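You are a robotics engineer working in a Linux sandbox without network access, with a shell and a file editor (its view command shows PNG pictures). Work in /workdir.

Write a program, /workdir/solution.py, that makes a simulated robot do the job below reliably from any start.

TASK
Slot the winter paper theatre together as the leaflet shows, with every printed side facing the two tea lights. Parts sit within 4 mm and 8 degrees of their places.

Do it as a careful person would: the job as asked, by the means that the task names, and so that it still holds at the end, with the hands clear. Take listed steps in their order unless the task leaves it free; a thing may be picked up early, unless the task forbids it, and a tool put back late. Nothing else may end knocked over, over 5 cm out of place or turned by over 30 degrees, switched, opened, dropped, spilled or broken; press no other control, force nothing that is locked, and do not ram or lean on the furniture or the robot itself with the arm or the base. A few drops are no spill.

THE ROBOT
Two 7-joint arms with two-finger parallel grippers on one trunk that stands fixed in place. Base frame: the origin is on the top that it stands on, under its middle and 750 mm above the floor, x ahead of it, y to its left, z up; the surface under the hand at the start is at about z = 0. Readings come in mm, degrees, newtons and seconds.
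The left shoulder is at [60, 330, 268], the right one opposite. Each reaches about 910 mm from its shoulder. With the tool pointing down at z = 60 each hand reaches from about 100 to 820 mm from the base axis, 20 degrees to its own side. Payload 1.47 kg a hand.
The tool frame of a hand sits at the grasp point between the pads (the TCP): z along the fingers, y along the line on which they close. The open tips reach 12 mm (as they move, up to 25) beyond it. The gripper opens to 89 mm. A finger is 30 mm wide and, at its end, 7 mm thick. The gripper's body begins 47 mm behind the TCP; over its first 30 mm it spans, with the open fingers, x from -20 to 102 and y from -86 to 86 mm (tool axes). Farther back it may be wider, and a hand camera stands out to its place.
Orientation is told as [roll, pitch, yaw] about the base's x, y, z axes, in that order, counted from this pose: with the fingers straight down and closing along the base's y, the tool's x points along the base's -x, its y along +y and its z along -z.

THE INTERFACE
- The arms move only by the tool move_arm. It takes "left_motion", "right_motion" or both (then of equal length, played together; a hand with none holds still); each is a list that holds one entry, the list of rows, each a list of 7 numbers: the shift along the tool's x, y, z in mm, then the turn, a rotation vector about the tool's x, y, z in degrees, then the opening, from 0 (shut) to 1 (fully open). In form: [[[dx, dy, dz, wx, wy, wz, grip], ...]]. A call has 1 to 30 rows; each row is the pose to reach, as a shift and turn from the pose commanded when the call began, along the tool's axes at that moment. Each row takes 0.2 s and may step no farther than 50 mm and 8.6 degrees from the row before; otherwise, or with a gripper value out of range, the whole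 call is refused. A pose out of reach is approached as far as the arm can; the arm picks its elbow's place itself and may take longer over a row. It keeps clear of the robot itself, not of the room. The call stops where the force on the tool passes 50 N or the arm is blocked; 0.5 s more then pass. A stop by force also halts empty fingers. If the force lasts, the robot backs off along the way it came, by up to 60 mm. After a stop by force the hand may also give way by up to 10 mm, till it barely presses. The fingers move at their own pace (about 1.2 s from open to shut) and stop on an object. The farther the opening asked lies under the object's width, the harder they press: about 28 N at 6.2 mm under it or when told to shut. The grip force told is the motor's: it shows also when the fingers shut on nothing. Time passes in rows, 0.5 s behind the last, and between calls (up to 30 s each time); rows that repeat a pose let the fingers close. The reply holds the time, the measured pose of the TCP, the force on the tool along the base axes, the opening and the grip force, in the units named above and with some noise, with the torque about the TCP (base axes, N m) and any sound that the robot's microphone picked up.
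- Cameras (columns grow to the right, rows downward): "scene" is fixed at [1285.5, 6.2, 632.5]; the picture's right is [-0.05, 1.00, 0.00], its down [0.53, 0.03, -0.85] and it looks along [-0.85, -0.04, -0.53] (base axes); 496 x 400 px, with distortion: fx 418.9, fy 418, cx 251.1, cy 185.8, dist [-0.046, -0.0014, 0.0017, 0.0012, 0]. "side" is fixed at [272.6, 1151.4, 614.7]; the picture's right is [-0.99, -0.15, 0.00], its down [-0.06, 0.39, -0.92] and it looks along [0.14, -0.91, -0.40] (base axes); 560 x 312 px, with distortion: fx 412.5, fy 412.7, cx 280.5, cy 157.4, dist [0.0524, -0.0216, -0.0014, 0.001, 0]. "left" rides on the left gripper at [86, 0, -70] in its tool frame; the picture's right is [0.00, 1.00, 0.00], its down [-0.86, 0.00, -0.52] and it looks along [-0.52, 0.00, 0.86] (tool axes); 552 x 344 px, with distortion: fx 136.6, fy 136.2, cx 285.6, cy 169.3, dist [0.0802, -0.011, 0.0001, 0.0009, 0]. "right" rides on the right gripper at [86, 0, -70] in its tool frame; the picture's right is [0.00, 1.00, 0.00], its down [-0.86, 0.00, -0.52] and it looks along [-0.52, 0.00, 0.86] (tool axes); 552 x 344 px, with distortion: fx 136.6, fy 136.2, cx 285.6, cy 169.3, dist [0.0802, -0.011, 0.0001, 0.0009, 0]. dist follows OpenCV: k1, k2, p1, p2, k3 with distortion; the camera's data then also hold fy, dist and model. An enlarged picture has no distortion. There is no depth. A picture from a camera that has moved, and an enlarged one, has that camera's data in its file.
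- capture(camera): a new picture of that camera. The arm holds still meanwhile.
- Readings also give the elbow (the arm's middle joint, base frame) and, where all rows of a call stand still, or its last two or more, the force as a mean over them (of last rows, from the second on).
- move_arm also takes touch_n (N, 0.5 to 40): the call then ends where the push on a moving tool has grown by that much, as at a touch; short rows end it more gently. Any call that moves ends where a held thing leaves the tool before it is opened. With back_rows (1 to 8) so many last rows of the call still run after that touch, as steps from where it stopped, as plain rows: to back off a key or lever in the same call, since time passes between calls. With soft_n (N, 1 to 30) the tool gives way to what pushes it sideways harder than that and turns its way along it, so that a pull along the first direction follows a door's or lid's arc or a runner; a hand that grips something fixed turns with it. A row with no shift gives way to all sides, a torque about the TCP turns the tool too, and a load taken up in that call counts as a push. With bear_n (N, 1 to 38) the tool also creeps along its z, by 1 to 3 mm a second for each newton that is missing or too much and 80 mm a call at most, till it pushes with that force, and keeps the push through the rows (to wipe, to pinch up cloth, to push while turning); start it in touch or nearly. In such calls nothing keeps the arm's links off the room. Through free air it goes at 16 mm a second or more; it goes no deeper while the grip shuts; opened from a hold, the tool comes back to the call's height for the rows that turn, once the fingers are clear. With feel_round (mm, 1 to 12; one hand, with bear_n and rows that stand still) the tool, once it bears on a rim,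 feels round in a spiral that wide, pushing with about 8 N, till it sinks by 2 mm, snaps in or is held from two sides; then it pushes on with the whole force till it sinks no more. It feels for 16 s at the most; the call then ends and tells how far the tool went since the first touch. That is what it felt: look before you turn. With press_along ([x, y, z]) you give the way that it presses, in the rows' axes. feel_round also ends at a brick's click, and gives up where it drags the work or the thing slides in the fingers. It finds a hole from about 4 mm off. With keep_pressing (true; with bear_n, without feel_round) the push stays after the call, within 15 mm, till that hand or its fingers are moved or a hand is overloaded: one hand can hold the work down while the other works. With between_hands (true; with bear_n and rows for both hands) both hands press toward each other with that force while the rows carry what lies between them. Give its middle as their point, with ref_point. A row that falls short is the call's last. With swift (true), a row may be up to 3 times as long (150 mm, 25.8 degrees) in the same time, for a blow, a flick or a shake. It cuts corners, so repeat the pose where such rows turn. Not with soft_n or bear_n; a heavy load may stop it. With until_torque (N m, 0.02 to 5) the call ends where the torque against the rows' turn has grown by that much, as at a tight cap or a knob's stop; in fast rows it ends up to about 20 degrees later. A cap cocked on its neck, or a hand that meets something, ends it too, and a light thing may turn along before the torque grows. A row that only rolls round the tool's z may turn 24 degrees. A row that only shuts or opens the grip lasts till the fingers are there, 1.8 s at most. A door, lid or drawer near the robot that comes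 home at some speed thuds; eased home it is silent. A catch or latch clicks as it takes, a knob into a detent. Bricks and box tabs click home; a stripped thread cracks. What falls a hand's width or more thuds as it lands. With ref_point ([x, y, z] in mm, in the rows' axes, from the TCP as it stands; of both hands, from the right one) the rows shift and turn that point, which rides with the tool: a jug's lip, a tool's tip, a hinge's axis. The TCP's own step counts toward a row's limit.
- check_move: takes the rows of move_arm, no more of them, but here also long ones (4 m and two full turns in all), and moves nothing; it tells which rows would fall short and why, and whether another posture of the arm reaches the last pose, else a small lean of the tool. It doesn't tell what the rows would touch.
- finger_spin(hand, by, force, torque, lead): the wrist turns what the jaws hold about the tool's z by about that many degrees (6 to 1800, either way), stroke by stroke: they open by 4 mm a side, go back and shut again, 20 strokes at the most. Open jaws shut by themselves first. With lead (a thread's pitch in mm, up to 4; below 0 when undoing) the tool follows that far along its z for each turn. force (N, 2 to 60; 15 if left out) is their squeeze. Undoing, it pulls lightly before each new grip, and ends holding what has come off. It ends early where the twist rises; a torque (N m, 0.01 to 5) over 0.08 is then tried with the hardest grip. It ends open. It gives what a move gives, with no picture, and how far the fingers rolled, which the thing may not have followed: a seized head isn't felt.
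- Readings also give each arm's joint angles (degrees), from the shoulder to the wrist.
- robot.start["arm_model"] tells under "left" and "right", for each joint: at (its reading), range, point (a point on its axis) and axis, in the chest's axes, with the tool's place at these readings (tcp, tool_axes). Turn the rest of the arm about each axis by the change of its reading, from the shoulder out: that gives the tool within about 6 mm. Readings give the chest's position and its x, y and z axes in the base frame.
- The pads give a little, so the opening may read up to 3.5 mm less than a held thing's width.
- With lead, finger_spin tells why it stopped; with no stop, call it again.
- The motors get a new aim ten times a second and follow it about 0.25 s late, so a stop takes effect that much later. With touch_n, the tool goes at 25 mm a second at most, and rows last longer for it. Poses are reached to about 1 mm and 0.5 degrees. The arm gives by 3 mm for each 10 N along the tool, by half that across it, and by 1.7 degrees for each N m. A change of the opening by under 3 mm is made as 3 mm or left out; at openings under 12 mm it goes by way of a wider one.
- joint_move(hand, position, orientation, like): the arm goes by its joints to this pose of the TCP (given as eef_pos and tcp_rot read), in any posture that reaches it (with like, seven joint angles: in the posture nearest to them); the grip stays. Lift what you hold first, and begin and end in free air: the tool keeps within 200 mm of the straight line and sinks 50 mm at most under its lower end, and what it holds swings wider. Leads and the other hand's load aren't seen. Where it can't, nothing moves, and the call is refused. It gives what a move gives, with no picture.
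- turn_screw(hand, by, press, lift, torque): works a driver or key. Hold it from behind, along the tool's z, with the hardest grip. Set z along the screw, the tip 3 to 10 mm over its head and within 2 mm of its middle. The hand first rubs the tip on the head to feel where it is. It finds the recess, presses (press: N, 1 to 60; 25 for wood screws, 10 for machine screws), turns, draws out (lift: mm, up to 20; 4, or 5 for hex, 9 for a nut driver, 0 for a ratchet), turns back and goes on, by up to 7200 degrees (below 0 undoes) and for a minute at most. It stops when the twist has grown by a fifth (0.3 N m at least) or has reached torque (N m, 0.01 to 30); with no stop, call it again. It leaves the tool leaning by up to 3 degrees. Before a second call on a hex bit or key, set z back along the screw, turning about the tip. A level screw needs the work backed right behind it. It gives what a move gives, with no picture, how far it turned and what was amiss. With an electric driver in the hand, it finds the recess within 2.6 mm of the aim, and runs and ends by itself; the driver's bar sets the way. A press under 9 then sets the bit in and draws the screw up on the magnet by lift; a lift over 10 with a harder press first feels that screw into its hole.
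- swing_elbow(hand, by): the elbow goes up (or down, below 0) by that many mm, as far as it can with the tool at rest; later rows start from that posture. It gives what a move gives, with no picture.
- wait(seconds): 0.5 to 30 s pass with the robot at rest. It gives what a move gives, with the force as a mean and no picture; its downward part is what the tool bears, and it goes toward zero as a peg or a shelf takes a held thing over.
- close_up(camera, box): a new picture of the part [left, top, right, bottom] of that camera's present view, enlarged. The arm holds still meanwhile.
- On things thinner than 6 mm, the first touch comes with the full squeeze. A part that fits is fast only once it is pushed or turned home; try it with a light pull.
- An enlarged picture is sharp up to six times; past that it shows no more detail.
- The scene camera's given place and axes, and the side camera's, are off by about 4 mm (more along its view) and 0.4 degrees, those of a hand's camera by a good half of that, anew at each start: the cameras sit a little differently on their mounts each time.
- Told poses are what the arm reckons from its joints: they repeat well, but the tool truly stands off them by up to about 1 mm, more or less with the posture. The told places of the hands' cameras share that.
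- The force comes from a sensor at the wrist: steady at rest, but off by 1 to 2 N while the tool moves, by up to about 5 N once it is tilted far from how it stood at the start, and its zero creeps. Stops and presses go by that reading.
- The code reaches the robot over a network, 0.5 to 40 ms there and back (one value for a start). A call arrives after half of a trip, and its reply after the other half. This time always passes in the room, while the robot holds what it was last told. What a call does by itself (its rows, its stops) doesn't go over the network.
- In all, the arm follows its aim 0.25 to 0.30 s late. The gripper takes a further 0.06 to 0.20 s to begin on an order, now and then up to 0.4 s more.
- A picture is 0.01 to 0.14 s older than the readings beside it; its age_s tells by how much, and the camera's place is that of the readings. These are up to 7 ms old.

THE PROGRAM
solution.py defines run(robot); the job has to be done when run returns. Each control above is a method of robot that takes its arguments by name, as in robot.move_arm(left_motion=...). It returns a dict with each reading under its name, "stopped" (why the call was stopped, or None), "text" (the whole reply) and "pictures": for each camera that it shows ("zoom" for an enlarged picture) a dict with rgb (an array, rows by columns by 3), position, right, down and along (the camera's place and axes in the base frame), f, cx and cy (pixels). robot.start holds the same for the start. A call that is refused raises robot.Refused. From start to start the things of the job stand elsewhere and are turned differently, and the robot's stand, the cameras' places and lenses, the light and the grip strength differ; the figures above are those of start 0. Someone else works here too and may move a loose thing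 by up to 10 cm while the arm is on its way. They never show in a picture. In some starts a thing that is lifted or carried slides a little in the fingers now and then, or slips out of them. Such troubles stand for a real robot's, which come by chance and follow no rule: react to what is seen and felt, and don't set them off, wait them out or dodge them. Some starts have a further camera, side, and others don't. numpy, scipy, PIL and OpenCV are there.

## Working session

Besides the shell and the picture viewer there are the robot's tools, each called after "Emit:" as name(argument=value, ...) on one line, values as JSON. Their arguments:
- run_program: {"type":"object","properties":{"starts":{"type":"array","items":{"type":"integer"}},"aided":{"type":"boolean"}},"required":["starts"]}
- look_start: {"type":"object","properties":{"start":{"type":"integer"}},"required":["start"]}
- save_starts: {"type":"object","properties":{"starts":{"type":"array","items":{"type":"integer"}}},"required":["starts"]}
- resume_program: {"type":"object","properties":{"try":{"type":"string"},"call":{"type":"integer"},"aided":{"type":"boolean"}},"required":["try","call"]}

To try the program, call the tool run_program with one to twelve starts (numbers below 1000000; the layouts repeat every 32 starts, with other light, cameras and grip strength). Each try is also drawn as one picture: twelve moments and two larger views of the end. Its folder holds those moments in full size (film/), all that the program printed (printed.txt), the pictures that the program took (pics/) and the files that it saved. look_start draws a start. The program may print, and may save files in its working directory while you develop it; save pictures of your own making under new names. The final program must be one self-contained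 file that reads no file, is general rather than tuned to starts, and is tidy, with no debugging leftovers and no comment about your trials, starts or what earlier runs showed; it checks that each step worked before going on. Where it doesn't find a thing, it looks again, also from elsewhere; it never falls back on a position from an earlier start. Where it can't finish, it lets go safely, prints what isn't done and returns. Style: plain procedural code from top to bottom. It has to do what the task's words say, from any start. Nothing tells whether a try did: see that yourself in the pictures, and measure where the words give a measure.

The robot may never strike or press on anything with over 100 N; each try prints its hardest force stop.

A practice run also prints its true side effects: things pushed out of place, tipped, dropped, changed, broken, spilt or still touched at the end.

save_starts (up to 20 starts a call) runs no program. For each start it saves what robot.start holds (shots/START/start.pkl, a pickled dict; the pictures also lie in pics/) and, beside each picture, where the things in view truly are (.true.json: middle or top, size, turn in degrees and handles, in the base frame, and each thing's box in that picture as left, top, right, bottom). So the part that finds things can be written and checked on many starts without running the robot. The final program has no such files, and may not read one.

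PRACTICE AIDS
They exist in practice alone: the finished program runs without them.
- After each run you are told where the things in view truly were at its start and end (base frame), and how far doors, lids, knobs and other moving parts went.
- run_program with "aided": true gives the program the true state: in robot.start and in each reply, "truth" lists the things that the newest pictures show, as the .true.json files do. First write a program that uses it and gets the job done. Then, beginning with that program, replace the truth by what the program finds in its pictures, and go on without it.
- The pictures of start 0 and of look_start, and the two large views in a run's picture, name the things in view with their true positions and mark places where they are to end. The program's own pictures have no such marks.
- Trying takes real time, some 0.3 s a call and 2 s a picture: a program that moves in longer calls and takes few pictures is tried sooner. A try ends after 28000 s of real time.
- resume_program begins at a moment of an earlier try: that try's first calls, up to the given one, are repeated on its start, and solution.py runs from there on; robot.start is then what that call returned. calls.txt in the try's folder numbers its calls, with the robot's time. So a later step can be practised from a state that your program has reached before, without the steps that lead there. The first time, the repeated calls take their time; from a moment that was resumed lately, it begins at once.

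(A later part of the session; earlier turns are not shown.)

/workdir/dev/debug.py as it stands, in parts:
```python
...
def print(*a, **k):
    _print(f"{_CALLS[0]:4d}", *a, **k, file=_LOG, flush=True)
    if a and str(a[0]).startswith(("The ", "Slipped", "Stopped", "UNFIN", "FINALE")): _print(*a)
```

Emit:
run_program(starts=[42,47,49,35,39,44,50,46], aided=true)

```text
start 42: the program ran to its end; ended at 1415 s after 839 calls; force stops 0; side effects: none; picture: runs/041_start42/film.png
truly, at the start (base frame, mm): theatre stage middle [490.0, 166.0, 9.0], turned -93.0 degrees; curtain panel middle [557.0, -190.0, 61.0], turned 85.0 degrees; icicle panel middle [639.0, -197.0, 61.0], turned 85.0 degrees; forest panel middle [520.0, -187.0, 61.0], turned 85.0 degrees; hill panel middle [600.0, -194.0, 61.0], turned 85.0 degrees; night sky panel middle [480.0, -183.0, 61.0], turned 85.0 degrees; card cottage middle [511.0, 406.0, 37.0], turned 89.0 degrees; card deer middle [513.0, 474.0, 34.0], turned 89.0 degrees; card fox middle [567.0, 444.0, 29.0], turned 89.0 degrees; card snowman middle [568.0, 505.0, 34.0], turned 89.0 degrees; card sleigh middle [566.0, 376.0, 23.0], turned 89.0 degrees; notched comb middle [570.0, -74.0, 20.0], turned 175.0 degrees; battery tea light middle [636.0, 525.0, 23.0], turned 134.0 degrees; notched comb middle [573.0, -37.0, 20.0], turned 175.0 degrees; battery tea light middle [620.0, 425.0, 23.0], turned 83.0 degrees; star crest middle [457.0, 442.0, 28.0], turned 89.0 degrees
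truly, at the end (base frame, mm): theatre stage middle [517.0, 148.0, 9.0], turned -93.0 degrees; curtain panel middle [482.0, 150.0, 62.0], turned -92.0 degrees; icicle panel middle [512.0, 148.0, 62.0], turned -93.0 degrees; forest panel middle [542.0, 147.0, 62.0], turned -93.0 degrees; hill panel middle [572.0, 146.0, 62.0], turned -93.0 degrees; night sky panel middle [602.0, 144.0, 62.0], turned -93.0 degrees; card cottage middle [587.0, 124.0, 38.0], turned -93.0 degrees; card deer middle [558.0, 165.0, 35.0], turned -92.0 degrees; card fox middle [526.0, 119.0, 30.0], turned -93.0 degrees; card snowman middle [499.0, 189.0, 35.0], turned -92.0 degrees; card sleigh middle [448.0, 150.0, 24.0], turned -93.0 degrees; notched comb middle [539.0, 83.0, 117.0], turned 177.0 degrees; battery tea light middle [445.0, 90.0, 30.0], turned -151.0 degrees; notched comb middle [545.0, 211.0, 117.0], turned 177.0 degrees; battery tea light middle [450.0, 213.0, 30.0], turned 151.0 degrees; star crest middle [482.0, 150.0, 143.0], turned -93.0 degrees
UNFINISHED the second tea light lies where no hand can take it
The theatre is put together.
FINALE t 1414.8 calls 839 seen 14 worst 1.7 odd {} ['the second tea light lies where no hand can take it']

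start 47: the program ran to its end; ended at 2083 s after 1181 calls; force stops 0; side effects: none; picture: runs/041_start47/film.png
truly, at the start (base frame, mm): theatre stage middle [420.0, -61.0, 9.0], turned -40.0 degrees; curtain panel middle [733.0, -289.0, 61.0], turned 131.0 degrees; icicle panel middle [795.0, -234.0, 61.0], turned 131.0 degrees; forest panel middle [705.0, -314.0, 61.0], turned 131.0 degrees; hill panel middle [765.0, -261.0, 61.0], turned 131.0 degrees; night sky panel middle [675.0, -340.0, 61.0], turned 131.0 degrees; card cottage middle [257.0, 116.0, 37.0], turned 135.0 degrees; card deer middle [209.0, 164.0, 34.0], turned 135.0 degrees; card fox middle [269.0, 182.0, 29.0], turned 135.0 degrees; card snowman middle [226.0, 226.0, 34.0], turned 135.0 degrees; card sleigh middle [317.0, 134.0, 23.0], turned 135.0 degrees; notched comb middle [657.0, -199.0, 20.0], turned -139.0 degrees; battery tea light middle [256.0, 287.0, 23.0], turned 124.0 degrees; notched comb middle [633.0, -172.0, 20.0], turned -139.0 degrees; battery tea light middle [62.0, 73.0, 18.0], turned -34.0 degrees; star crest middle [194.0, 102.0, 28.0], turned 135.0 degrees
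truly, at the end (base frame, mm): theatre stage middle [455.0, -57.0, 9.0], turned -39.0 degrees; curtain panel middle [433.0, -84.0, 62.0], turned -39.0 degrees; icicle panel middle [452.0, -61.0, 62.0], turned -39.0 degrees; forest panel middle [471.0, -37.0, 62.0], turned -39.0 degrees; hill panel middle [490.0, -14.0, 62.0], turned -39.0 degrees; night sky panel middle [509.0, 9.0, 62.0], turned -39.0 degrees; card cottage middle [517.0, -17.0, 38.0], turned -39.0 degrees; card deer middle [467.0, -15.0, 35.0], turned -39.0 degrees; card fox middle [484.0, -68.0, 30.0], turned -39.0 degrees; card snowman middle [411.0, -47.0, 35.0], turned -39.0 degrees; card sleigh middle [412.0, -112.0, 24.0], turned -40.0 degrees; notched comb middle [521.0, -77.0, 117.0], turned 51.0 degrees; battery tea light middle [460.0, -150.0, 30.0], turned 56.0 degrees; notched comb middle [421.0, 2.0, 117.0], turned 51.0 degrees; battery tea light middle [363.0, -72.0, 30.0], turned 88.0 degrees; star crest middle [433.0, -85.0, 143.0], turned -39.0 degrees
UNFINISHED the first tea light lies where no hand can take it
Slipped out of the fingers: the second tea light.
The theatre is put together.
FINALE t 2083.2 calls 1180 seen 14 worst 1.3 odd {} ['the first tea light lies where no hand can take it']

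start 49: the program ran to its end; ended at 990 s after 619 calls; force stops 0; side effects: none; picture: runs/041_start49/film.png
truly, at the start (base frame, mm): theatre stage middle [511.0, -236.0, 9.0], turned -56.0 degrees; curtain panel middle [551.0, -608.0, 61.0], turned 85.0 degrees; icicle panel middle [633.0, -616.0, 61.0], turned 85.0 degrees; forest panel middle [513.0, -604.0, 61.0], turned 85.0 degrees; hill panel middle [593.0, -612.0, 61.0], turned 85.0 degrees; night sky panel middle [473.0, -601.0, 61.0], turned 85.0 degrees; card cottage middle [514.0, 50.0, 37.0], turned 90.0 degrees; card deer middle [514.0, 118.0, 34.0], turned 90.0 degrees; card fox middle [569.0, 88.0, 29.0], turned 90.0 degrees; card snowman middle [569.0, 150.0, 34.0], turned 90.0 degrees; card sleigh middle [569.0, 21.0, 23.0], turned 90.0 degrees; notched comb middle [564.0, -492.0, 20.0], turned 175.0 degrees; battery tea light middle [611.0, 41.0, 23.0], turned 96.0 degrees; notched comb middle [568.0, -455.0, 20.0], turned 175.0 degrees; battery tea light middle [657.0, 124.0, 23.0], turned 85.0 degrees; star crest middle [459.0, 85.0, 28.0], turned 90.0 degrees
truly, at the end (base frame, mm): theatre stage middle [522.0, -199.0, 9.0], turned -45.0 degrees; curtain panel middle [497.0, -224.0, 62.0], turned -45.0 degrees; icicle panel middle [519.0, -203.0, 62.0], turned -45.0 degrees; forest panel middle [540.0, -182.0, 62.0], turned -45.0 degrees; hill panel middle [561.0, -161.0, 62.0], turned -45.0 degrees; night sky panel middle [583.0, -140.0, 62.0], turned -45.0 degrees; card cottage middle [587.0, -166.0, 38.0], turned -45.0 degrees; card deer middle [538.0, -159.0, 35.0], turned -45.0 degrees; card fox middle [550.0, -214.0, 30.0], turned -45.0 degrees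; card snowman middle [480.0, -185.0, 35.0], turned -45.0 degrees; card sleigh middle [473.0, -249.0, 24.0], turned -45.0 degrees; notched comb middle [585.0, -228.0, 117.0], turned -136.0 degrees; battery tea light middle [515.0, -292.0, 30.0], turned 29.0 degrees; notched comb middle [495.0, -137.0, 117.0], turned -136.0 degrees; battery tea light middle [428.0, -204.0, 30.0], turned 99.0 degrees; star crest middle [497.0, -224.0, 143.0], turned -45.0 degrees
The theatre is put together.
FINALE t 989.6 calls 619 seen 15 worst 1.2 odd {} []

start 35: the program ran to its end; ended at 1342 s after 762 calls; force stops 0; side effects: none; picture: runs/041_start35/film.png
truly, at the start (base frame, mm): theatre stage middle [495.0, 4.0, 9.0], turned -96.0 degrees; curtain panel middle [540.0, -392.0, 61.0], turned 80.0 degrees; icicle panel middle [621.0, -406.0, 61.0], turned 80.0 degrees; forest panel middle [502.0, -385.0, 61.0], turned 80.0 degrees; hill panel middle [581.0, -399.0, 61.0], turned 80.0 degrees; night sky panel middle [463.0, -378.0, 61.0], turned 80.0 degrees; card cottage middle [515.0, 245.0, 37.0], turned 98.0 degrees; card deer middle [505.0, 313.0, 34.0], turned 98.0 degrees; card fox middle [563.0, 291.0, 29.0], turned 98.0 degrees; card snowman middle [554.0, 352.0, 34.0], turned 98.0 degrees; card sleigh middle [573.0, 225.0, 23.0], turned 98.0 degrees; notched comb middle [562.0, -277.0, 20.0], turned 170.0 degrees; battery tea light middle [475.0, 406.0, 23.0], turned -108.0 degrees; notched comb middle [568.0, -240.0, 20.0], turned 170.0 degrees; battery tea light middle [626.0, 269.0, 23.0], turned 155.0 degrees; star crest middle [455.0, 272.0, 28.0], turned 98.0 degrees
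truly, at the end (base frame, mm): theatre stage middle [529.0, -21.0, 9.0], turned -96.0 degrees; curtain panel middle [494.0, -17.0, 62.0], turned -96.0 degrees; icicle panel middle [524.0, -20.0, 62.0], turned -96.0 degrees; forest panel middle [553.0, -23.0, 62.0], turned -96.0 degrees; hill panel middle [583.0, -27.0, 62.0], turned -96.0 degrees; night sky panel middle [613.0, -30.0, 62.0], turned -96.0 degrees; card cottage middle [596.0, -51.0, 38.0], turned -96.0 degrees; card deer middle [571.0, -8.0, 35.0], turned -96.0 degrees; card fox middle [535.0, -51.0, 30.0], turned -97.0 degrees; card snowman middle [514.0, 21.0, 35.0], turned -96.0 degrees; card sleigh middle [459.0, -14.0, 24.0], turned -96.0 degrees; notched comb middle [546.0, -87.0, 117.0], turned 174.0 degrees; battery tea light middle [466.0, 48.0, 30.0], turned 95.0 degrees; notched comb middle [561.0, 40.0, 117.0], turned 174.0 degrees; battery tea light middle [452.0, -74.0, 30.0], turned -102.0 degrees; star crest middle [494.0, -17.0, 143.0], turned -97.0 degrees
Slipped out of the fingers: the curtain.
Slipped out of the fingers: the star crest.
UNFINISHED the second tea light lies where no hand can take it
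The theatre is put together.
FINALE t 1342.2 calls 760 seen 14 worst 1.2 odd {} ['the second tea light lies where no hand can take it']

start 39: the program ran to its end; ended at 1149 s after 692 calls; force stops 0; side effects: none; picture: runs/041_start39/film.png
truly, at the start (base frame, mm): theatre stage middle [518.0, -61.0, 9.0], turned -107.0 degrees; curtain panel middle [540.0, -411.0, 61.0], turned 92.0 degrees; icicle panel middle [623.0, -408.0, 61.0], turned 92.0 degrees; forest panel middle [503.0, -413.0, 61.0], turned 92.0 degrees; hill panel middle [583.0, -410.0, 61.0], turned 92.0 degrees; night sky panel middle [463.0, -414.0, 61.0], turned 92.0 degrees; card cottage middle [514.0, 250.0, 37.0], turned 90.0 degrees; card deer middle [514.0, 318.0, 34.0], turned 90.0 degrees; card fox middle [569.0, 288.0, 29.0], turned 90.0 degrees; card snowman middle [569.0, 350.0, 34.0], turned 90.0 degrees; card sleigh middle [569.0, 221.0, 23.0], turned 90.0 degrees; notched comb middle [539.0, -294.0, 20.0], turned -178.0 degrees; battery tea light middle [639.0, 230.0, 23.0], turned 90.0 degrees; notched comb middle [537.0, -257.0, 20.0], turned -178.0 degrees; battery tea light middle [623.0, 303.0, 23.0], turned 75.0 degrees; star crest middle [459.0, 285.0, 28.0], turned 90.0 degrees
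truly, at the end (base frame, mm): theatre stage middle [521.0, -68.0, 9.0], turned -108.0 degrees; curtain panel middle [487.0, -57.0, 62.0], turned -108.0 degrees; icicle panel middle [516.0, -66.0, 62.0], turned -108.0 degrees; forest panel middle [544.0, -76.0, 62.0], turned -108.0 degrees; hill panel middle [573.0, -85.0, 62.0], turned -108.0 degrees; night sky panel middle [601.0, -95.0, 62.0], turned -108.0 degrees; card cottage middle [580.0, -111.0, 38.0], turned -108.0 degrees; card deer middle [565.0, -63.0, 35.0], turned -108.0 degrees; card fox middle [521.0, -99.0, 30.0], turned -108.0 degrees; card snowman middle [514.0, -24.0, 35.0], turned -108.0 degrees; card sleigh middle [454.0, -47.0, 24.0], turned -109.0 degrees; notched comb middle [524.0, -137.0, 117.0], turned 162.0 degrees; battery tea light middle [435.0, -105.0, 30.0], turned 141.0 degrees; notched comb middle [565.0, -15.0, 117.0], turned 162.0 degrees; battery tea light middle [473.0, 12.0, 30.0], turned 91.0 degrees; star crest middle [487.0, -58.0, 143.0], turned -109.0 degrees
Slipped out of the fingers: the deer.
The theatre is put together.
FINALE t 1148.8 calls 691 seen 15 worst 1.4 odd {} []

start 44: the program ran to its end; ended at 917 s after 598 calls; force stops 0; side effects: none; picture: runs/041_start44/film.png
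truly, at the start (base frame, mm): theatre stage middle [474.0, -206.0, 9.0], turned -177.0 degrees; curtain panel middle [549.0, -578.0, 61.0], turned 83.0 degrees; icicle panel middle [631.0, -588.0, 61.0], turned 83.0 degrees; forest panel middle [512.0, -574.0, 61.0], turned 83.0 degrees; hill panel middle [591.0, -583.0, 61.0], turned 83.0 degrees; night sky panel middle [472.0, -569.0, 61.0], turned 83.0 degrees; card cottage middle [514.0, 50.0, 37.0], turned 90.0 degrees; card deer middle [514.0, 118.0, 34.0], turned 90.0 degrees; card fox middle [569.0, 88.0, 29.0], turned 90.0 degrees; card snowman middle [569.0, 150.0, 34.0], turned 90.0 degrees; card sleigh middle [569.0, 21.0, 23.0], turned 90.0 degrees; notched comb middle [565.0, -463.0, 20.0], turned 173.0 degrees; battery tea light middle [468.0, 217.0, 23.0], turned -142.0 degrees; notched comb middle [570.0, -426.0, 20.0], turned 173.0 degrees; battery tea light middle [356.0, 52.0, 18.0], turned 37.0 degrees; star crest middle [459.0, 85.0, 28.0], turned 90.0 degrees
truly, at the end (base frame, mm): theatre stage middle [468.0, -206.0, 9.0], turned -177.0 degrees; curtain panel middle [466.0, -171.0, 62.0], turned -177.0 degrees; icicle panel middle [467.0, -201.0, 62.0], turned -177.0 degrees; forest panel middle [469.0, -231.0, 62.0], turned -177.0 degrees; hill panel middle [470.0, -261.0, 62.0], turned -177.0 degrees; night sky panel middle [472.0, -291.0, 62.0], turned -177.0 degrees; card cottage middle [449.0, -277.0, 38.0], turned -177.0 degrees; card deer middle [488.0, -246.0, 35.0], turned -177.0 degrees; card fox middle [439.0, -218.0, 30.0], turned -177.0 degrees; card snowman middle [507.0, -185.0, 35.0], turned -177.0 degrees; card sleigh middle [463.0, -137.0, 24.0], turned -177.0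 degrees; notched comb middle [405.0, -235.0, 117.0], turned -87.0 degrees; battery tea light middle [403.0, -140.0, 30.0], turned -60.0 degrees; notched comb middle [532.0, -228.0, 117.0], turned -87.0 degrees; battery tea light middle [526.0, -134.0, 30.0], turned 19.0 degrees; star crest middle [465.0, -171.0, 143.0], turned -177.0 degrees
The theatre is put together.
FINALE t 917.2 calls 598 seen 15 worst 1.4 odd {} []

start 50: the program ran to its end; ended at 846 s after 562 calls; force stops 0; side effects: none; picture: runs/041_start50/film.png
truly, at the start (base frame, mm): theatre stage middle [533.0, -25.0, 9.0], turned 159.0 degrees; curtain panel middle [552.0, -407.0, 61.0], turned 95.0 degrees; icicle panel middle [634.0, -399.0, 61.0], turned 95.0 degrees; forest panel middle [515.0, -410.0, 61.0], turned 95.0 degrees; hill panel middle [595.0, -403.0, 61.0], turned 95.0 degrees; night sky panel middle [475.0, -414.0, 61.0], turned 95.0 degrees; card cottage middle [514.0, 250.0, 37.0], turned 90.0 degrees; card deer middle [514.0, 318.0, 34.0], turned 90.0 degrees; card fox middle [569.0, 288.0, 29.0], turned 90.0 degrees; card snowman middle [569.0, 350.0, 34.0], turned 90.0 degrees; card sleigh middle [569.0, 221.0, 23.0], turned 90.0 degrees; notched comb middle [544.0, -290.0, 20.0], turned -175.0 degrees; battery tea light middle [485.0, 412.0, 23.0], turned -5.0 degrees; notched comb middle [541.0, -253.0, 20.0], turned -175.0 degrees; battery tea light middle [341.0, 333.0, 18.0], turned 60.0 degrees; star crest middle [459.0, 285.0, 28.0], turned 90.0 degrees
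truly, at the end (base frame, mm): theatre stage middle [532.0, -26.0, 9.0], turned 159.0 degrees; curtain panel middle [545.0, 6.0, 62.0], turned 159.0 degrees; icicle panel middle [534.0, -22.0, 62.0], turned 159.0 degrees; forest panel middle [523.0, -50.0, 62.0], turned 159.0 degrees; hill panel middle [512.0, -78.0, 62.0], turned 159.0 degrees; night sky panel middle [502.0, -106.0, 62.0], turned 159.0 degrees; card cottage middle [487.0, -84.0, 38.0], turned 159.0 degrees; card deer middle [534.0, -70.0, 35.0], turned 159.0 degrees; card fox middle [501.0, -25.0, 30.0], turned 159.0 degrees; card snowman middle [576.0, -22.0, 35.0], turned 159.0 degrees; card sleigh middle [556.0, 39.0, 24.0], turned 159.0 degrees; notched comb middle [463.0, -27.0, 117.0], turned -111.0 degrees; battery tea light middle [499.0, 61.0, 30.0], turned -26.0 degrees; notched comb middle [583.0, -72.0, 117.0], turned -111.0 degrees; battery tea light middle [615.0, 17.0, 30.0], turned 99.0 degrees; star crest middle [545.0, 7.0, 143.0], turned 159.0 degrees
The theatre is put together.
FINALE t 846.4 calls 562 seen 15 worst 1.1 odd {} []

start 46: the program ran to its end; ended at 926 s after 599 calls; force stops 0; side effects: none; picture: runs/041_start46/film.png
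truly, at the start (base frame, mm): theatre stage middle [499.0, -235.0, 9.0], turned -168.0 degrees; curtain panel middle [542.0, -596.0, 61.0], turned 86.0 degrees; icicle panel middle [625.0, -601.0, 61.0], turned 86.0 degrees; forest panel middle [505.0, -593.0, 61.0], turned 86.0 degrees; hill panel middle [585.0, -598.0, 61.0], turned 86.0 degrees; night sky panel middle [465.0, -590.0, 61.0], turned 86.0 degrees; card cottage middle [514.0, 50.0, 37.0], turned 90.0 degrees; card deer middle [514.0, 118.0, 34.0], turned 90.0 degrees; card fox middle [569.0, 88.0, 29.0], turned 90.0 degrees; card snowman middle [569.0, 150.0, 34.0], turned 90.0 degrees; card sleigh middle [569.0, 21.0, 23.0], turned 90.0 degrees; notched comb middle [553.0, -479.0, 20.0], turned 176.0 degrees; battery tea light middle [639.0, 30.0, 23.0], turned 90.0 degrees; notched comb middle [555.0, -442.0, 20.0], turned 176.0 degrees; battery tea light middle [479.0, 218.0, 23.0], turned -116.0 degrees; star crest middle [459.0, 85.0, 28.0], turned 90.0 degrees
truly, at the end (base frame, mm): theatre stage middle [503.0, -232.0, 9.0], turned -168.0 degrees; curtain panel middle [496.0, -198.0, 62.0], turned -168.0 degrees; icicle panel middle [502.0, -227.0, 62.0], turned -168.0 degrees; forest panel middle [508.0, -256.0, 62.0], turned -168.0 degrees; hill panel middle [515.0, -286.0, 62.0], turned -168.0 degrees; night sky panel middle [521.0, -315.0, 62.0], turned -168.0 degrees; card cottage middle [497.0, -305.0, 38.0], turned -168.0 degrees; card deer middle [529.0, -268.0, 35.0], turned -168.0 degrees; card fox middle [476.0, -248.0, 30.0], turned -168.0 degrees; card snowman middle [538.0, -204.0, 35.0], turned -168.0 degrees; card sleigh middle [487.0, -164.0, 24.0], turned -168.0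 degrees; notched comb middle [446.0, -270.0, 117.0], turned -78.0 degrees; battery tea light middle [549.0, -151.0, 30.0], turned 42.0 degrees; notched comb middle [571.0, -243.0, 117.0], turned 102.0 degrees; battery tea light middle [427.0, -177.0, 30.0], turned 58.0 degrees; star crest middle [496.0, -197.0, 143.0], turned -168.0 degrees
The theatre is put together.
FINALE t 925.7 calls 599 seen 15 worst 1.0 odd {} []
```

```bash
cd /workdir; for s in 42 35 47; do echo "#### $s"; awk '/== first tea light/{f=1} f' runs/041_start$s/log.txt | grep -v "leans\|measure stage" | cut -c1-170 | head -90; done
```

```text
#### 42
 540 == first tea light call 540 t 888.7
 540 first tea light left merit 10 grasp [ -0. -12.  34.  12. -12.  89.]
 547    measure first tea light [ 1.23 -0.83 -1.79] 0.86 48
 549    measure first tea light [ 0.03  0.18 -0.02] 0.86 48
 552    gripped [-0.1  0.5 -0.6  0.   0.1 -0.3] 35.4 12.6
 555    [ lifted [ 0.5  0.4 -0.8] yaw -136 tilt 0 ] w 35.4 call 555
 555    deliver first tea light left panel rack [ 0. 80.] [[10.]]
 561    measure panel rack [-1.26 -1.17  0.22  0.23] z 1.06 0.96 201 201
 563    measure panel rack [-0.22  0.05 -0.23  0.09] z 0.82 0.83 148 148
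 565    [ near [0.2 0.3 0.2] yaw -137 tilt 0 ] w 35.4 call 565
 566    lowered [-0.1  0.4  0.8 -0.1 -0.1 -0.2] short -0.8 [0.0, 0.0, 0.4]
 568    [ placed [ 0.3  0.2 -0.3] yaw -137 tilt 0 ] w 45.6 call 568
 572    measure panel rack [ 0.38 -0.05  0.31 -0.12] z 1.13 0.91 202 202
 573    measure first tea light [ 0.22 -1.04 -0.04] 0.86 48
 573 first tea light right merit 21 grasp [ -0. -12.  35.  16. -16.  89.]
 581    measure panel rack [-0.52  0.64 -0.26 -0.17] z 0.88 0.87 224 224
 583    measure panel rack [-0.02  0.68 -0.11 -0.07] z 0.77 0.9 218 218
 586    gripped [ 0.1  0.1  0.1 -0.1  0.4  0.2] 35.7 13.4
 589    [ lifted [ 0.1 -0.6 -0.4] yaw -76 tilt 0 ] w 35.7 call 589
 589    deliver first tea light right stage [-62. -70.] [[16.]]
 598    [ near [ 0.1 -1.3 -0.6] yaw -76 tilt 0 ] w 35.7 call 598
 599    lowered [-0.3  0.5 -0.8  0.2  0.   0.2] short 0.8 [0.0, -0.1, 1.3]
 601    [ placed [ 0.5 -1.   0.3] yaw -76 tilt 0 ] w 46.2 call 601
 606    measure first tea light [-0.79  0.32  0.07] 0.81 48
 606 == second tea light call 606 t 995.6
 606 second tea light left merit 28 grasp [ -0. -12.  35.  16. -16.  89.]
 613    measure second tea light [-0.09 -0.4  -1.8 ] 0.83 48
 615    measure second tea light [ 9.36 -5.1   0.02] 0.01 48
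 620    light second tea light [621. 482.   3.] 0.73
 620 second tea light left merit 28 grasp [ -0. -12.  35.  16. -16.  89.]
 624    measure second tea light [-0.2   0.01 -0.02] 0.85 48
 626    measure second tea light [ 0.43 -0.    0.01] 0.83 48
 629    gripped [ 0.4  0.5 -0.1 -0.1 -0.   0. ] 35.7 13.3
 632    [ lifted [ 1.1 -0.8 -0.6] yaw -107 tilt 0 ] w 35.7 call 632
 632    deliver second tea light left stage [ 62. -70.] [[22.]]
 643    [ near [-1.2 -1.2 -0.5] yaw -106 tilt 0 ] w 35.7 call 643
 645    bore 6.2
 646    swayed 6.2
 647    swayed 6.1
 647    lowered [-2.5  0.5 -5.6 -0.1  0.2 -0.1] short 6.1 [-1.5, -0.1, 5.4]
 648    [ stuck [-0.9 -1.4  0.5] yaw -107 tilt 0 ] w 35.7 call 648
 651    deliver second tea light left stage [ 62. -70.] [[22.]]
 659    [ near [-0.3 -0.5  0.6] yaw -107 tilt 1 ] w 35.7 call 659
 661    bore 2.0
 661    lowered [-0.5 -0.4 -2.   0.1  0.2  0.2] short 2.0 [-1.0, -2.8, 2.7]
 663    [ placed [-1.1 -0.9  0.5] yaw -107 tilt 0 ] w 46.2 call 663
 668    measure second tea light [-6.67 -1.24  5.98] 0.64 48
 668    NOT IN PLACE second tea light
 681    fallen second tea light [444.  87.  19.   0.   0.   0.] 0 1.05
 681    stand up second tea light 13.0 -22.5 37.0 figure rack
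 689    gripped 35.7
 697    measure figure rack [-0.54 -1.56  0.21 -0.17] z 0.57 0.88 166 166
 699    measure figure rack [-0.22 -0.2   0.3  -0.08] z 0.88 0.89 131 131
 701    [ near [ 0.3 -1.   1. ] yaw 160 tilt 1 ] w 35.7 call 701
 702    lowered [ 0.2  0.5  1.8 -0.3  0.2  0.4] short -1.8 [-0.1, -0.6, -0.1]
 704    [ placed [ 0.4  0.1 -0.4] yaw 160 tilt 0 ] w 45.6 call 704
 708    measure figure rack [ 0.21  0.1  -0.17  0.08] z 0.71 0.88 165 165
 709    measure second tea light [ 1.15 -0.29 -0.03] 0.89 48
 709 second tea light left merit 28 grasp [ -0. -12.  35.  16. -16.  89.]
 713    measure figure rack [-0.16  0.21  0.07 -0.08] z 0.77 0.83 166 166
 715    measure figure rack [ 0.07 -0.21 -0.07 -0.07] z 0.7 0.84 154 154
 718    gripped [ 0.7  0.  -0.3  0.2  0.   0.3] 35.4 12.9
 721    [ lifted [ 0.7  0.3 -1.2] yaw -99 tilt 0 ] w 35.4 call 721
 721    deliver second tea light left stage [ 62. -70.] [[22.]]
 732    [ near [-1.4 -0.5 -0.7] yaw -99 tilt 0 ] w 35.4 call 732
 734    bore 7.2
 735    swayed 7.1
 736    swayed 7.1
 736    lowered [-2.6 -0.  -6.6 -0.2 -0.  -0.4] short 7.1 [-1.6, -0.5, 5.5]
 737    [ stuck [-0.6 -0.5 -0.3] yaw -99 tilt 0 ] w 35.4 call 737
 740    deliver second tea light left stage [ 62. -70.] [[22.]]
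 748    [ near [-0.5 -0.3 -0.4] yaw -99 tilt 0 ] w 35.4 call 748
 750    bore 0.7
 750    lowered [-1.1  0.3 -0.3 -0.1 -0.  -0.2] short 0.7 [-2.8, 0.1, 5.3]
 752    [ placed [-1.6  0.2  0.5] yaw -99 tilt 0 ] w 45.6 call 752
 757    measure second tea light [-5.99 -1.64  5.98] 0.66 48
 757    NOT IN PLACE second tea light
 764    light second tea light [445.  88.   3.] 0.75
 764 second tea light left merit 28 grasp [ -0. -12.  35.  16. -16.  89.]
 774    measure second tea light [-3.37 -0.81 -0.02] 0.46 48
 776    measure second tea light [-0.75  0.19  0.01] 0.4 48
 779    gripped [-0.3 -0.4 -0.1 -0.1  0.2 -0.1] 31.6 0.0
 783    [ lifted [  0.1   4.7 993.8] yaw -91 tilt 0 ] w 51.7 call 783
 799    fallen second tea light [446.  89.  15.   0.   0.   0.] 0 1.14
 799    stand up second tea light -106.0 -22.5 -6.0 stage
 799 UNFINISHED the second tea light lies where no hand can take it
 807    lean moon crest [4. 2.] 0.43
 822    lean moon crest [0. 0.] 0.57
 834    lean star crest [0. 0.] 0.56
 835 The theatre is put together.
#### 35
 629 == first tea light call 629 t 1128.9
 629 first tea light left merit 16 grasp [ -0. -12.  35.  16. -16.  89.]
 636    measure first tea light [ 0.69 -0.86 -0.5 ] 0.81 48
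 638    measure first tea light [-0.11 -0.35  0.01] 0.83 48
 641    gripped [ 0.1  1.   0.6  0.1  0.4 -0.2] 35.2 7.8
 644    [ lifted [ 0.3  0.5 -0.7] yaw 172 tilt 0 ] w 35.2 call 644
 644    deliver first tea light left stage [-62. -70.] [[12.]]
 653    [ near [-1.2  1.6 -0.4] yaw 172 tilt 0 ] w 35.2 call 653
 655    bore 3.8
 656    swayed -0.2
 656    lowered [-0.1 -0.6  0.2 -0.   0.1 -0. ] short -0.2 [-1.0, 0.4, 3.2]
 658    [ placed [-0.7  1.8 -0.2] yaw 172 tilt 0 ] w 46.0 call 658
 663    measure first tea light [-0.35  0.02 -0.58] 0.83 48
 663 == second tea light call 663 t 1186.4
 663 second tea light left merit 25 grasp [ -0. -12.  35.  16. -16.  89.]
 667    measure second tea light [-1.61 -0.82 -0.53] 0.86 48
 669    measure second tea light [ 0.56 -0.46  0.02] 0.86 48
 672    gripped [-0.1  0.2  0.1 -0.1 -0.1 -0.4] 35.2 8.4
 675    [ lifted [-1.  -1.7 -0.5] yaw -45 tilt 0 ] w 35.2 call 675
 675    deliver second tea light left stage [ 62. -70.] [[19.]]
 686    [ near [-0.1  1.3 -1. ] yaw -46 tilt 0 ] w 35.2 call 686
 687    lowered [-0.4  0.  -0.2 -0.2 -0.  -0. ] short 0.3 [-1.0, -1.1, 0.7]
 689    [ placed [0.1 1.6 0.2] yaw -46 tilt 0 ] w 46.0 call 689
 694    measure second tea light [-6.49 -0.75  5.98] 0.69 48
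 694    NOT IN PLACE second tea light
 701    light second tea light [457. -73.   3.] 0.59
 701 second tea light left merit 27 grasp [ -0. -12.  35.  16. -16.  89.]
 710    measure second tea light [-9.42 -4.42  5.6 ] 0.49 48
 712    measure second tea light [-0.93  0.72  0.  ] 0.41 48
 715    gripped [ 0.2 -0.3  0.2  0.2  0.4 -0.4] 32.0 0.5
 719    [ lifted [  0.5   6.3 993.9] yaw -42 tilt 0 ] w 51.2 call 719
 735    fallen second tea light [453. -75.  15.   0.   0.   0.] 0 1.2
 735    stand up second tea light -105.0 -22.5 -5.0 stage
 735 UNFINISHED the second tea light lies where no hand can take it
 743    lean moon crest [0. 0.] 0.64
 755    lean star crest [0. 0.] 0.59
 756 The theatre is put together.
 760 FINALE t 1342.2 calls 760 seen 14 worst 1.2 odd {} ['the second tea light lies where no hand can take it']
#### 47
 600 == first tea light call 600 t 1041.1
 600 first tea light left merit 14 grasp [ -0. -11.  36.  28. -28.  87.]
 604    measure first tea light [-3.35  1.44  0.07] 0.79 48
 606    measure first tea light [-0.09 -0.31  0.01] 0.79 48
 609    gripped [-0.6 -0.1  0.2 -0.3  0.  -0.2] 35.3 12.2
 612    [ lifted [ 0.8 -0.2  0.2] yaw -154 tilt 0 ] w 35.3 call 612
 612    deliver first tea light left stage [-62. -70.] [[9.]]
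 620    [ near [-0.7 -0.3  0. ] yaw -153 tilt 0 ] w 35.3 call 620
 621    lowered [ 0.2 -0.5  0.1 -0.1 -0.   0.2] short -0.1 [-0.7, -0.4, 1.2]
 623    [ placed [-0.6 -0.7  0.8] yaw -154 tilt 0 ] w 45.6 call 623
 628    measure first tea light [-8.38 -5.37  5.99] 0.47 48
 628    NOT IN PLACE first tea light
 631    light first tea light [ 539. -144.    3.] 0.5
 631 first tea light right merit 15 grasp [ -0. -11.  36.  28. -28.  87.]
 638    measure first tea light [ 9.64 -3.21  0.  ] 0.13 48
 656    fallen first tea light [ 508.  -97.   42. -119.   47.   87.] 108 0.49
 672    fallen first tea light [360. -74.  17.   0.   0.   0.] 0 0.93
 672    stand up first tea light 5.0 -15.0 12.0 figure rack
 680    gripped 35.7
 688    measure figure rack [-0.22 -0.96  0.45 -0.39] z 0.64 0.92 183 183
 690    measure figure rack [ 0.52 -0.33  0.28  0.01] z 0.92 0.86 184 184
 692    [ near [ 2.2 -0.6  2.4] yaw 67 tilt 0 ] w 35.7 call 692
 693    lowered [1.1 0.2 3.7 0.  0.1 0.2] short -3.8 [-0.1, -0.5, 1.2]
 695    [ placed [ 1.6 -0.1 -0.4] yaw 67 tilt 0 ] w 45.6 call 695
 699    measure figure rack [-0.55  0.39 -0.2   0.03] z 0.72 0.96 207 207
 700    measure first tea light [-1.07  1.08 -0.  ] 0.86 48
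 700 first tea light left merit 28 grasp [ -0. -12.  35.  16. -16.  89.]
 704    measure figure rack [ 0.23 -0.19  0.1  -0.  ] z 0.83 0.83 224 224
 706    measure figure rack [0.07 0.16 0.07 0.  ] z 0.9 0.71 198 198
 709    gripped [ 0.4 -0.  -0.4 -0.3  0.2 -0.2] 35.7 13.5
 712    [ lifted [ 0.2  1.9 -1.3] yaw 166 tilt 0 ] w 35.3 call 712
 712    deliver first tea light left stage [-62. -70.] [[22.]]
 720    [ near [-1.1  1.8 -1.3] yaw 166 tilt 0 ] w 35.3 call 720
 722    bore 4.3
 723    swayed 0.6
 723    lowered [-0.7 -0.5 -0.4  0.2 -0.2 -0.1] short 0.6 [-0.2, -0.9, 3.6]
 725    [ placed [-1.1  2.4  0.1] yaw 166 tilt 0 ] w 46.4 call 725
 730    measure first tea light [-6.84 -3.9   5.98] 0.51 48
 730    NOT IN PLACE first tea light
 733    light first tea light [ 546. -139.    3.] 0.48
 736    light first tea light [ 536. -159.    3.] 0.37
 739    light first tea light [361. -71.   3.] 0.44
 742    light first tea light [371. -78.   3.] 0.34
 745    light first tea light [369. -77.   3.] 0.46
 748    light first tea light [369. -77.   3.] 0.43
 751    light first tea light [ 516. -149.    3.] 0.48
 754    light first tea light [361. -72.   3.] 0.43
 757    light first tea light [359. -75.   3.] 0.42
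 763    light first tea light [ 953. -303.    3.] 0.26
 766    light first tea light [ 732. -593.    3.] 0.19
 769    light first tea light [ 541. -493.    3.] 0.13
 785    fallen first tea light [362. -72.  16.   0.   0.   0.] 0 1.16
 785    stand up first tea light -105.0 -45.0 -6.0 stage
 785 UNFINISHED the first tea light lies where no hand can take it
 785 == second tea light call 785 t 1362.9
 785 second tea light left merit 28 grasp [ -0. -12.  35.  16. -16.  89.]
 789    measure second tea light [-0.69 -0.21  1.09] 0.85 48
 791    measure second tea light [-0.36 -0.08 -0.  ] 0.81 48
 794    gripped [ 0.4 -0.2 -0.1  0.1 -0.2  0. ] 35.3 10.8
 797    [ lifted [-0.3  0.6 -1.4] yaw 44 tilt 0 ] w 35.3 call 797
 797    deliver second tea light left stage [ 62. -70.] [[22.]]
 798 Slipped out of the fingers: the second tea light.
 802    light second tea light [300. 276.   3.] 0.67
 802 second tea light left merit 28 grasp [ -0. -12.  35.  16. -16.  89.]
 806    measure second tea light [0.92 0.57 0.01] 0.85 48
 808    measure second tea light [0.16 0.15 0.  ] 0.81 48
 811    gripped [-0.1  0.5 -0.5 -0.1  0.2  0.1] 35.7 10.5
 814    [ lifted [-0.3  1.5 -0.4] yaw 35 tilt 0 ] w 35.7 call 814
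 814    deliver second tea light left stage [ 62. -70.] [[22.]]
 825    [ near [-0.3  1.  -0.4] yaw 35 tilt 0 ] w 35.7 call 825
 826    lowered [ 0.6 -0.6 -0.6  0.  -0.   0.1] short 0.3 [-0.2, -0.7, 1.4]
 828    [ placed [-0.1 -0.1  0.4] yaw 35 tilt 0 ] w 46.4 call 828
 833    measure second tea light [-5.79 -7.72  5.98] 0.56 48
 833    NOT IN PLACE second tea light
 855    fallen second tea light [ 459. -150.   16.    0.    0.    0.] 0 1.47
 855    stand up second tea light 5.0 -15.0 10.0 figure rack
 863    gripped 35.7
 871    measure figure rack [-0.37 -0.22 -0.03  0.02] z 0.86 0.96 183 183
 873    measure figure rack [ 0.44  0.45 -0.07 -0.04] z 0.79 0.83 183 183
 875    [ near [ 0.8 -0.   3.3] yaw -45 tilt 0 ] w 35.7 call 875
 876    lowered [1.5 0.2 3.2 0.  0.1 0.1] short -3.5 [-0.2, -0.2, 1.1]
 878    [ placed [-0.4  0.1 -0.3] yaw -44 tilt 0 ] w 45.6 call 878
 882    measure figure rack [-0.3  -0.42  0.06  0.02] z 0.86 0.96 206 206
 883    measure second tea light [ 0.13 -0.88 -0.  ] 0.86 48
 883 second tea light left merit 28 grasp [ -0. -12.  35.  16. -16.  89.]
 887    measure figure rack [-0.18 -0.15 -0.28 -0.03] z 0.58 0.82 223 223
 889    measure figure rack [0.4  0.46 0.08 0.04] z 0.66 0.71 198 198
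 892    gripped [-0.4 -0.2  0.3  0.1 -0.1  0.1] 35.7 13.0
 895    [ lifted [ 0.3 -0.1 -0.6] yaw 56 tilt 0 ] w 35.7 call 895
 895    deliver second tea light left stage [ 62. -70.] [[22.]]
```

```bash
cd /workdir && awk '$1>=632 && $1<=668 || $1>=721 && $1<=757' runs/041_start42/log.txt | grep -v leans| cut -c1-150; python - <<'E'
import cv2,numpy as np
fs=['runs/041_start42/fit0606.jpg','runs/041_start42/fit0668.jpg','runs/041_start35/fit0663.jpg','runs/041_start35/fit0694.jpg','runs/041_start47/fit0628.jpg','runs/041_start47/fit0833.jpg']
ims=[cv2.resize(cv2.imread(f),(400,400)) for f in fs]
print([cv2.imread(f).shape for f in fs])
cv2.imwrite('v/a.png',np.vstack([np.hstack(ims[:3]),np.hstack(ims[3:])]))
E
```

```text
 632    [ lifted [ 1.1 -0.8 -0.6] yaw -107 tilt 0 ] w 35.7 call 632
 632    deliver second tea light left stage [ 62. -70.] [[22.]]
 638    measure stage [-0.33  5.77 -0.36  0.14] z -0.42 0.85 159 159
 641    measure stage [-0.43  6.97  0.33 -0.06] z -0.09 0.81 144 144
 643    [ near [-1.2 -1.2 -0.5] yaw -106 tilt 0 ] w 35.7 call 643
 645    bore 6.2
 646    swayed 6.2
 647    swayed 6.1
 647    lowered [-2.5  0.5 -5.6 -0.1  0.2 -0.1] short 6.1 [-1.5, -0.1, 5.4]
 648    [ stuck [-0.9 -1.4  0.5] yaw -107 tilt 0 ] w 35.7 call 648
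 651    deliver second tea light left stage [ 62. -70.] [[22.]]
 654    measure stage [-0.68 -6.46 -0.09  0.41] z -0.18 0.85 159 159
 657    measure stage [-0.49 -2.27  0.2  -0.11] z 0.02 0.75 143 143
 659    [ near [-0.3 -0.5  0.6] yaw -107 tilt 1 ] w 35.7 call 659
 661    bore 2.0
 661    lowered [-0.5 -0.4 -2.   0.1  0.2  0.2] short 2.0 [-1.0, -2.8, 2.7]
 663    [ placed [-1.1 -0.9  0.5] yaw -107 tilt 0 ] w 46.2 call 663
 667    measure stage [-0.49  4.33 -0.3   0.12] z -0.28 0.85 159 159
 668    measure second tea light [-6.67 -1.24  5.98] 0.64 48
 668    NOT IN PLACE second tea light
 721    [ lifted [ 0.7  0.3 -1.2] yaw -99 tilt 0 ] w 35.4 call 721
 721    deliver second tea light left stage [ 62. -70.] [[22.]]
 727    measure stage [-1.19 -1.68  0.16 -0.55] z -0.13 0.85 159 159
 730    measure stage [-0.28  8.08 -0.18 -0.03] z -0.31 0.82 144 144
 732    [ near [-1.4 -0.5 -0.7] yaw -99 tilt 0 ] w 35.4 call 732
 734    bore 7.2
 735    swayed 7.1
 736    swayed 7.1
 736    lowered [-2.6 -0.  -6.6 -0.2 -0.  -0.4] short 7.1 [-1.6, -0.5, 5.5]
 737    [ stuck [-0.6 -0.5 -0.3] yaw -99 tilt 0 ] w 35.4 call 737
 740    deliver second tea light left stage [ 62. -70.] [[22.]]
 743    measure stage [-0.19 -6.72 -0.01  0.38] z -0.32 0.85 159 159
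 746    measure stage [-0.56 -2.41  0.35 -0.15] z 0.03 0.67 143 143
 748    [ near [-0.5 -0.3 -0.4] yaw -99 tilt 0 ] w 35.4 call 748
 750    bore 0.7
 750    lowered [-1.1  0.3 -0.3 -0.1 -0.  -0.2] short 0.7 [-2.8, 0.1, 5.3]
 752    [ placed [-1.6  0.2  0.5] yaw -99 tilt 0 ] w 45.6 call 752
 756    measure stage [-0.98  4.42 -0.29 -0.1 ] z -0.26 0.85 159 159
 757    measure second tea light [-5.99 -1.64  5.98] 0.66 48
 757    NOT IN PLACE second tea light
[(347, 552, 3), (347, 552, 3), (347, 552, 3), (347, 552, 3), (347, 552, 3), (347, 552, 3)]
```

View /workdir/v/a.png

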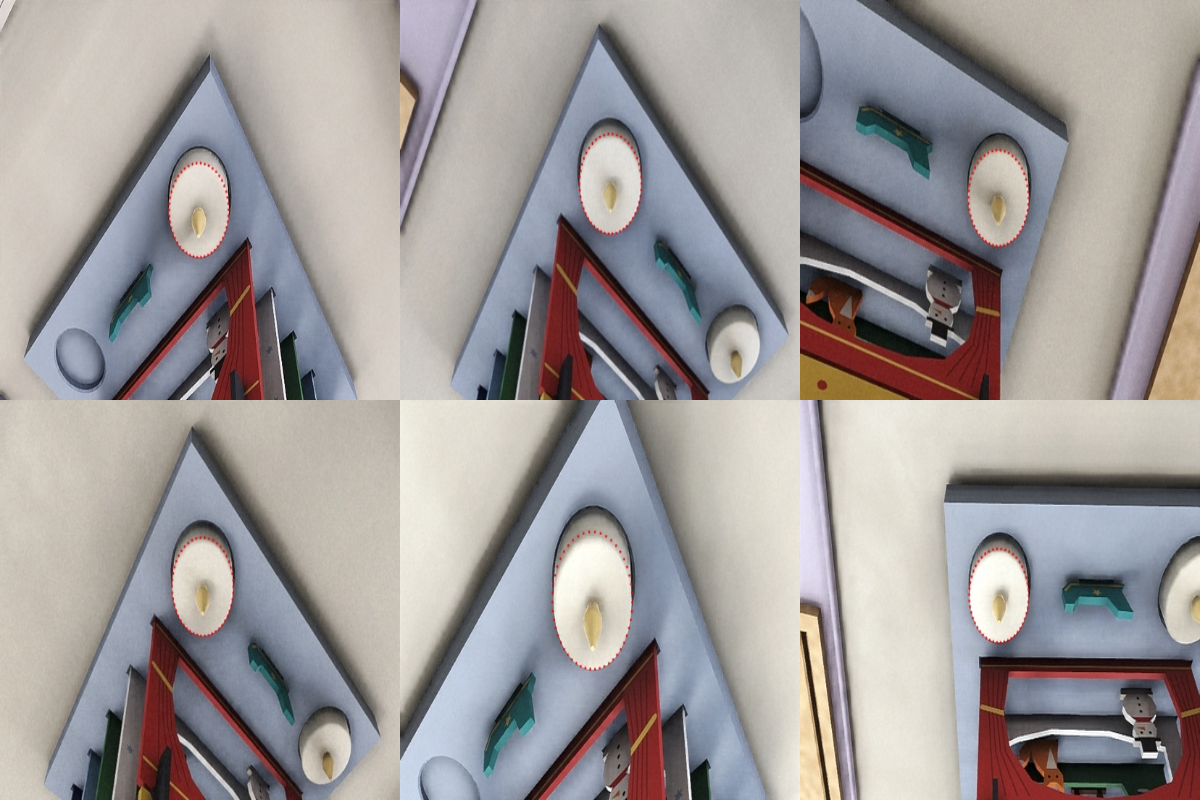

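```bash
cd /workdir && for s in 42 35 47 49 39 44 50 46; do echo "## $s"; awk '/== sleigh/{f=1} f' runs/041_start$s/log.txt | grep "measure stage" | awk '{gsub(/[\[\]]/," "); printf "%s:(%s %s|%s) ", $1,$4,$5,$10}'; echo; done; python - <<'E'
import cv2,numpy as np
fs=['runs/041_start42/fit%04d.jpg'%i for i in (638,641,654,657)]+['runs/041_start35/fit0693.jpg','runs/041_start47/fit0627.jpg']
ims=[cv2.resize(cv2.imread(f),(640,402)) for f in fs]
cv2.imwrite('v/a.png',np.vstack([np.hstack(ims[i:i+2]) for i in (0,2,4)]))
E
```

```text
## 42
527:(0.49 -1.74|0.95) 530:(-0.26 0.75|0.94) 539:(0.03 -0.46|0.95) 593:(0.67 0.33|0.95) 596:(0.06 0.2|0.92) 605:(-0.61 -0.56|0.96) 638:(-0.33 5.77|0.85) 641:(-0.43 6.97|0.81) 654:(-0.68 -6.46|0.85) 657:(-0.49 -2.27|0.75) 667:(-0.49 4.33|0.85) 727:(-1.19 -1.68|0.85) 730:(-0.28 8.08|0.82) 743:(-0.19 -6.72|0.85) 746:(-0.56 -2.41|0.67) 756:(-0.98 4.42|0.85) 803:(-0.43 -4.85|0.93) 805:(0.02 -0.1|0.94) 818:(0.17 0.22|0.95) 820:(0.02 0.06|0.96) 830:(1.08 -1.|0.94) 832:(-0.17 -0.04|0.94) 
## 35
615:(-2.86 0.37|0.95) 618:(0.88 0.26|0.95) 628:(-1.03 5.09|0.91) 648:(3.92 -4.56|0.94) 651:(-0.04 -0.04|0.92) 662:(0.19 1.41|0.94) 681:(-0.76 3.96|0.85) 684:(-0.82 -4.02|0.81) 693:(-0.2 5.14|0.85) 739:(-2.11 -3.8|0.96) 741:(-0.37 0.18|0.96) 751:(2.12 -1.31|0.94) 753:(0.23 0.24|0.96) 
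## 47
587:(1.2 -0.42|0.95) 590:(-0.59 1.01|0.95) 599:(0.32 -0.94|0.95) 615:(0.34 5.05|0.85) 618:(-0.38 -3.47|0.73) 627:(0.61 3.96|0.85) 715:(0.05 -0.94|0.85) 718:(-0.18 -3.58|0.84) 729:(2.01 5.82|0.85) 820:(-0.22 1.33|0.9) 823:(-0.78 -5.08|0.92) 832:(0.58 5.58|0.91) 901:(1.1 -0.25|0.91) 904:(-0.78 -5.19|0.91) 913:(0.49 5.65|0.91) 1037:(0.65 -6.75|0.96) 1040:(-1.12 0.96|0.92) 1049:(0.74 5.64|0.91) 1130:(0.13 -0.49|0.91) 1133:(-0.7 -5.09|0.92) 1142:(0.61 -0.63|0.91) 1147:(0.8 0.46|0.95) 1149:(-0.06 0.05|0.94) 1162:(0.02 -0.33|0.96) 1164:(0.05 0.06|0.96) 1171:(-0.64 -0.06|0.96) 1173:(0.01 -0.01|0.96) 
## 49
520:(0.1 1.55|0.91) 523:(-0.28 0.61|0.88) 533:(0.59 -0.05|0.95) 552:(-0.37 -0.94|0.95) 555:(0.41 0.45|0.93) 565:(0.35 0.42|0.95) 584:(0.25 -0.07|0.93) 587:(0.06 0.04|0.94) 597:(0.13 1.26|0.95) 602:(0.05 -0.18|0.9) 604:(-0.24 -0.11|0.87) 611:(0.11 0.76|0.95) 613:(0.34 -0.04|0.96) 
## 39
583:(0.95 -0.77|0.95) 586:(-0.33 0.08|0.95) 595:(0.61 -0.12|0.95) 614:(-0.84 0.91|0.96) 617:(0.33 0.2|0.93) 628:(1.82 2.31|0.96) 647:(-0.32 -0.03|0.94) 650:(-0.14 0.07|0.92) 660:(0.38 1.37|0.96) 669:(0.8 -1.69|0.96) 671:(0.07 0.2|0.94) 682:(-0.7 0.91|0.96) 684:(-0.02 0.27|0.96) 
## 44
498:(-0.46 0.22|0.94) 501:(0.17 0.45|0.94) 510:(0.33 -0.21|0.95) 529:(0.09 0.4|0.96) 532:(0.11 0.34|0.86) 541:(0.14 -0.55|0.91) 557:(-0.56 -0.24|0.95) 560:(-0.15 0.57|0.87) 569:(-0.02 -0.6|0.95) 577:(0.19 -0.16|0.96) 579:(0.1 -0.21|0.96) 589:(-0.17 0.18|0.94) 591:(-0.05 -0.03|0.96) 
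## 50
464:(-0.14 0.77|0.94) 467:(0.11 0.34|0.95) 477:(-0.07 0.07|0.95) 493:(-0.07 -0.35|0.94) 496:(0.02 0.6|0.93) 506:(-0.3 -0.32|0.95) 522:(-0.34 -0.26|0.96) 525:(0.23 0.48|0.9) 536:(-0.07 0.42|0.93) 544:(0.99 -1.11|0.93) 546:(0.04 -0.12|0.96) 553:(-0.2 0.62|0.93) 555:(0.02 0.06|0.95) 
## 46
489:(-0.25 0.46|0.94) 492:(-0.27 0.42|0.94) 502:(-0.34 -0.58|0.95) 518:(0.07 -0.19|0.93) 521:(0.4 1.14|0.92) 531:(-0.24 -1.03|0.96) 564:(-0.38 0.12|0.91) 567:(0.03 1.04|0.92) 577:(-0.13 -1.|0.94) 582:(-0.03 -0.37|0.93) 584:(-0.02 -0.04|0.96) 591:(0.13 -0.16|0.96) 593:(0.11 0.1|0.96) 
```

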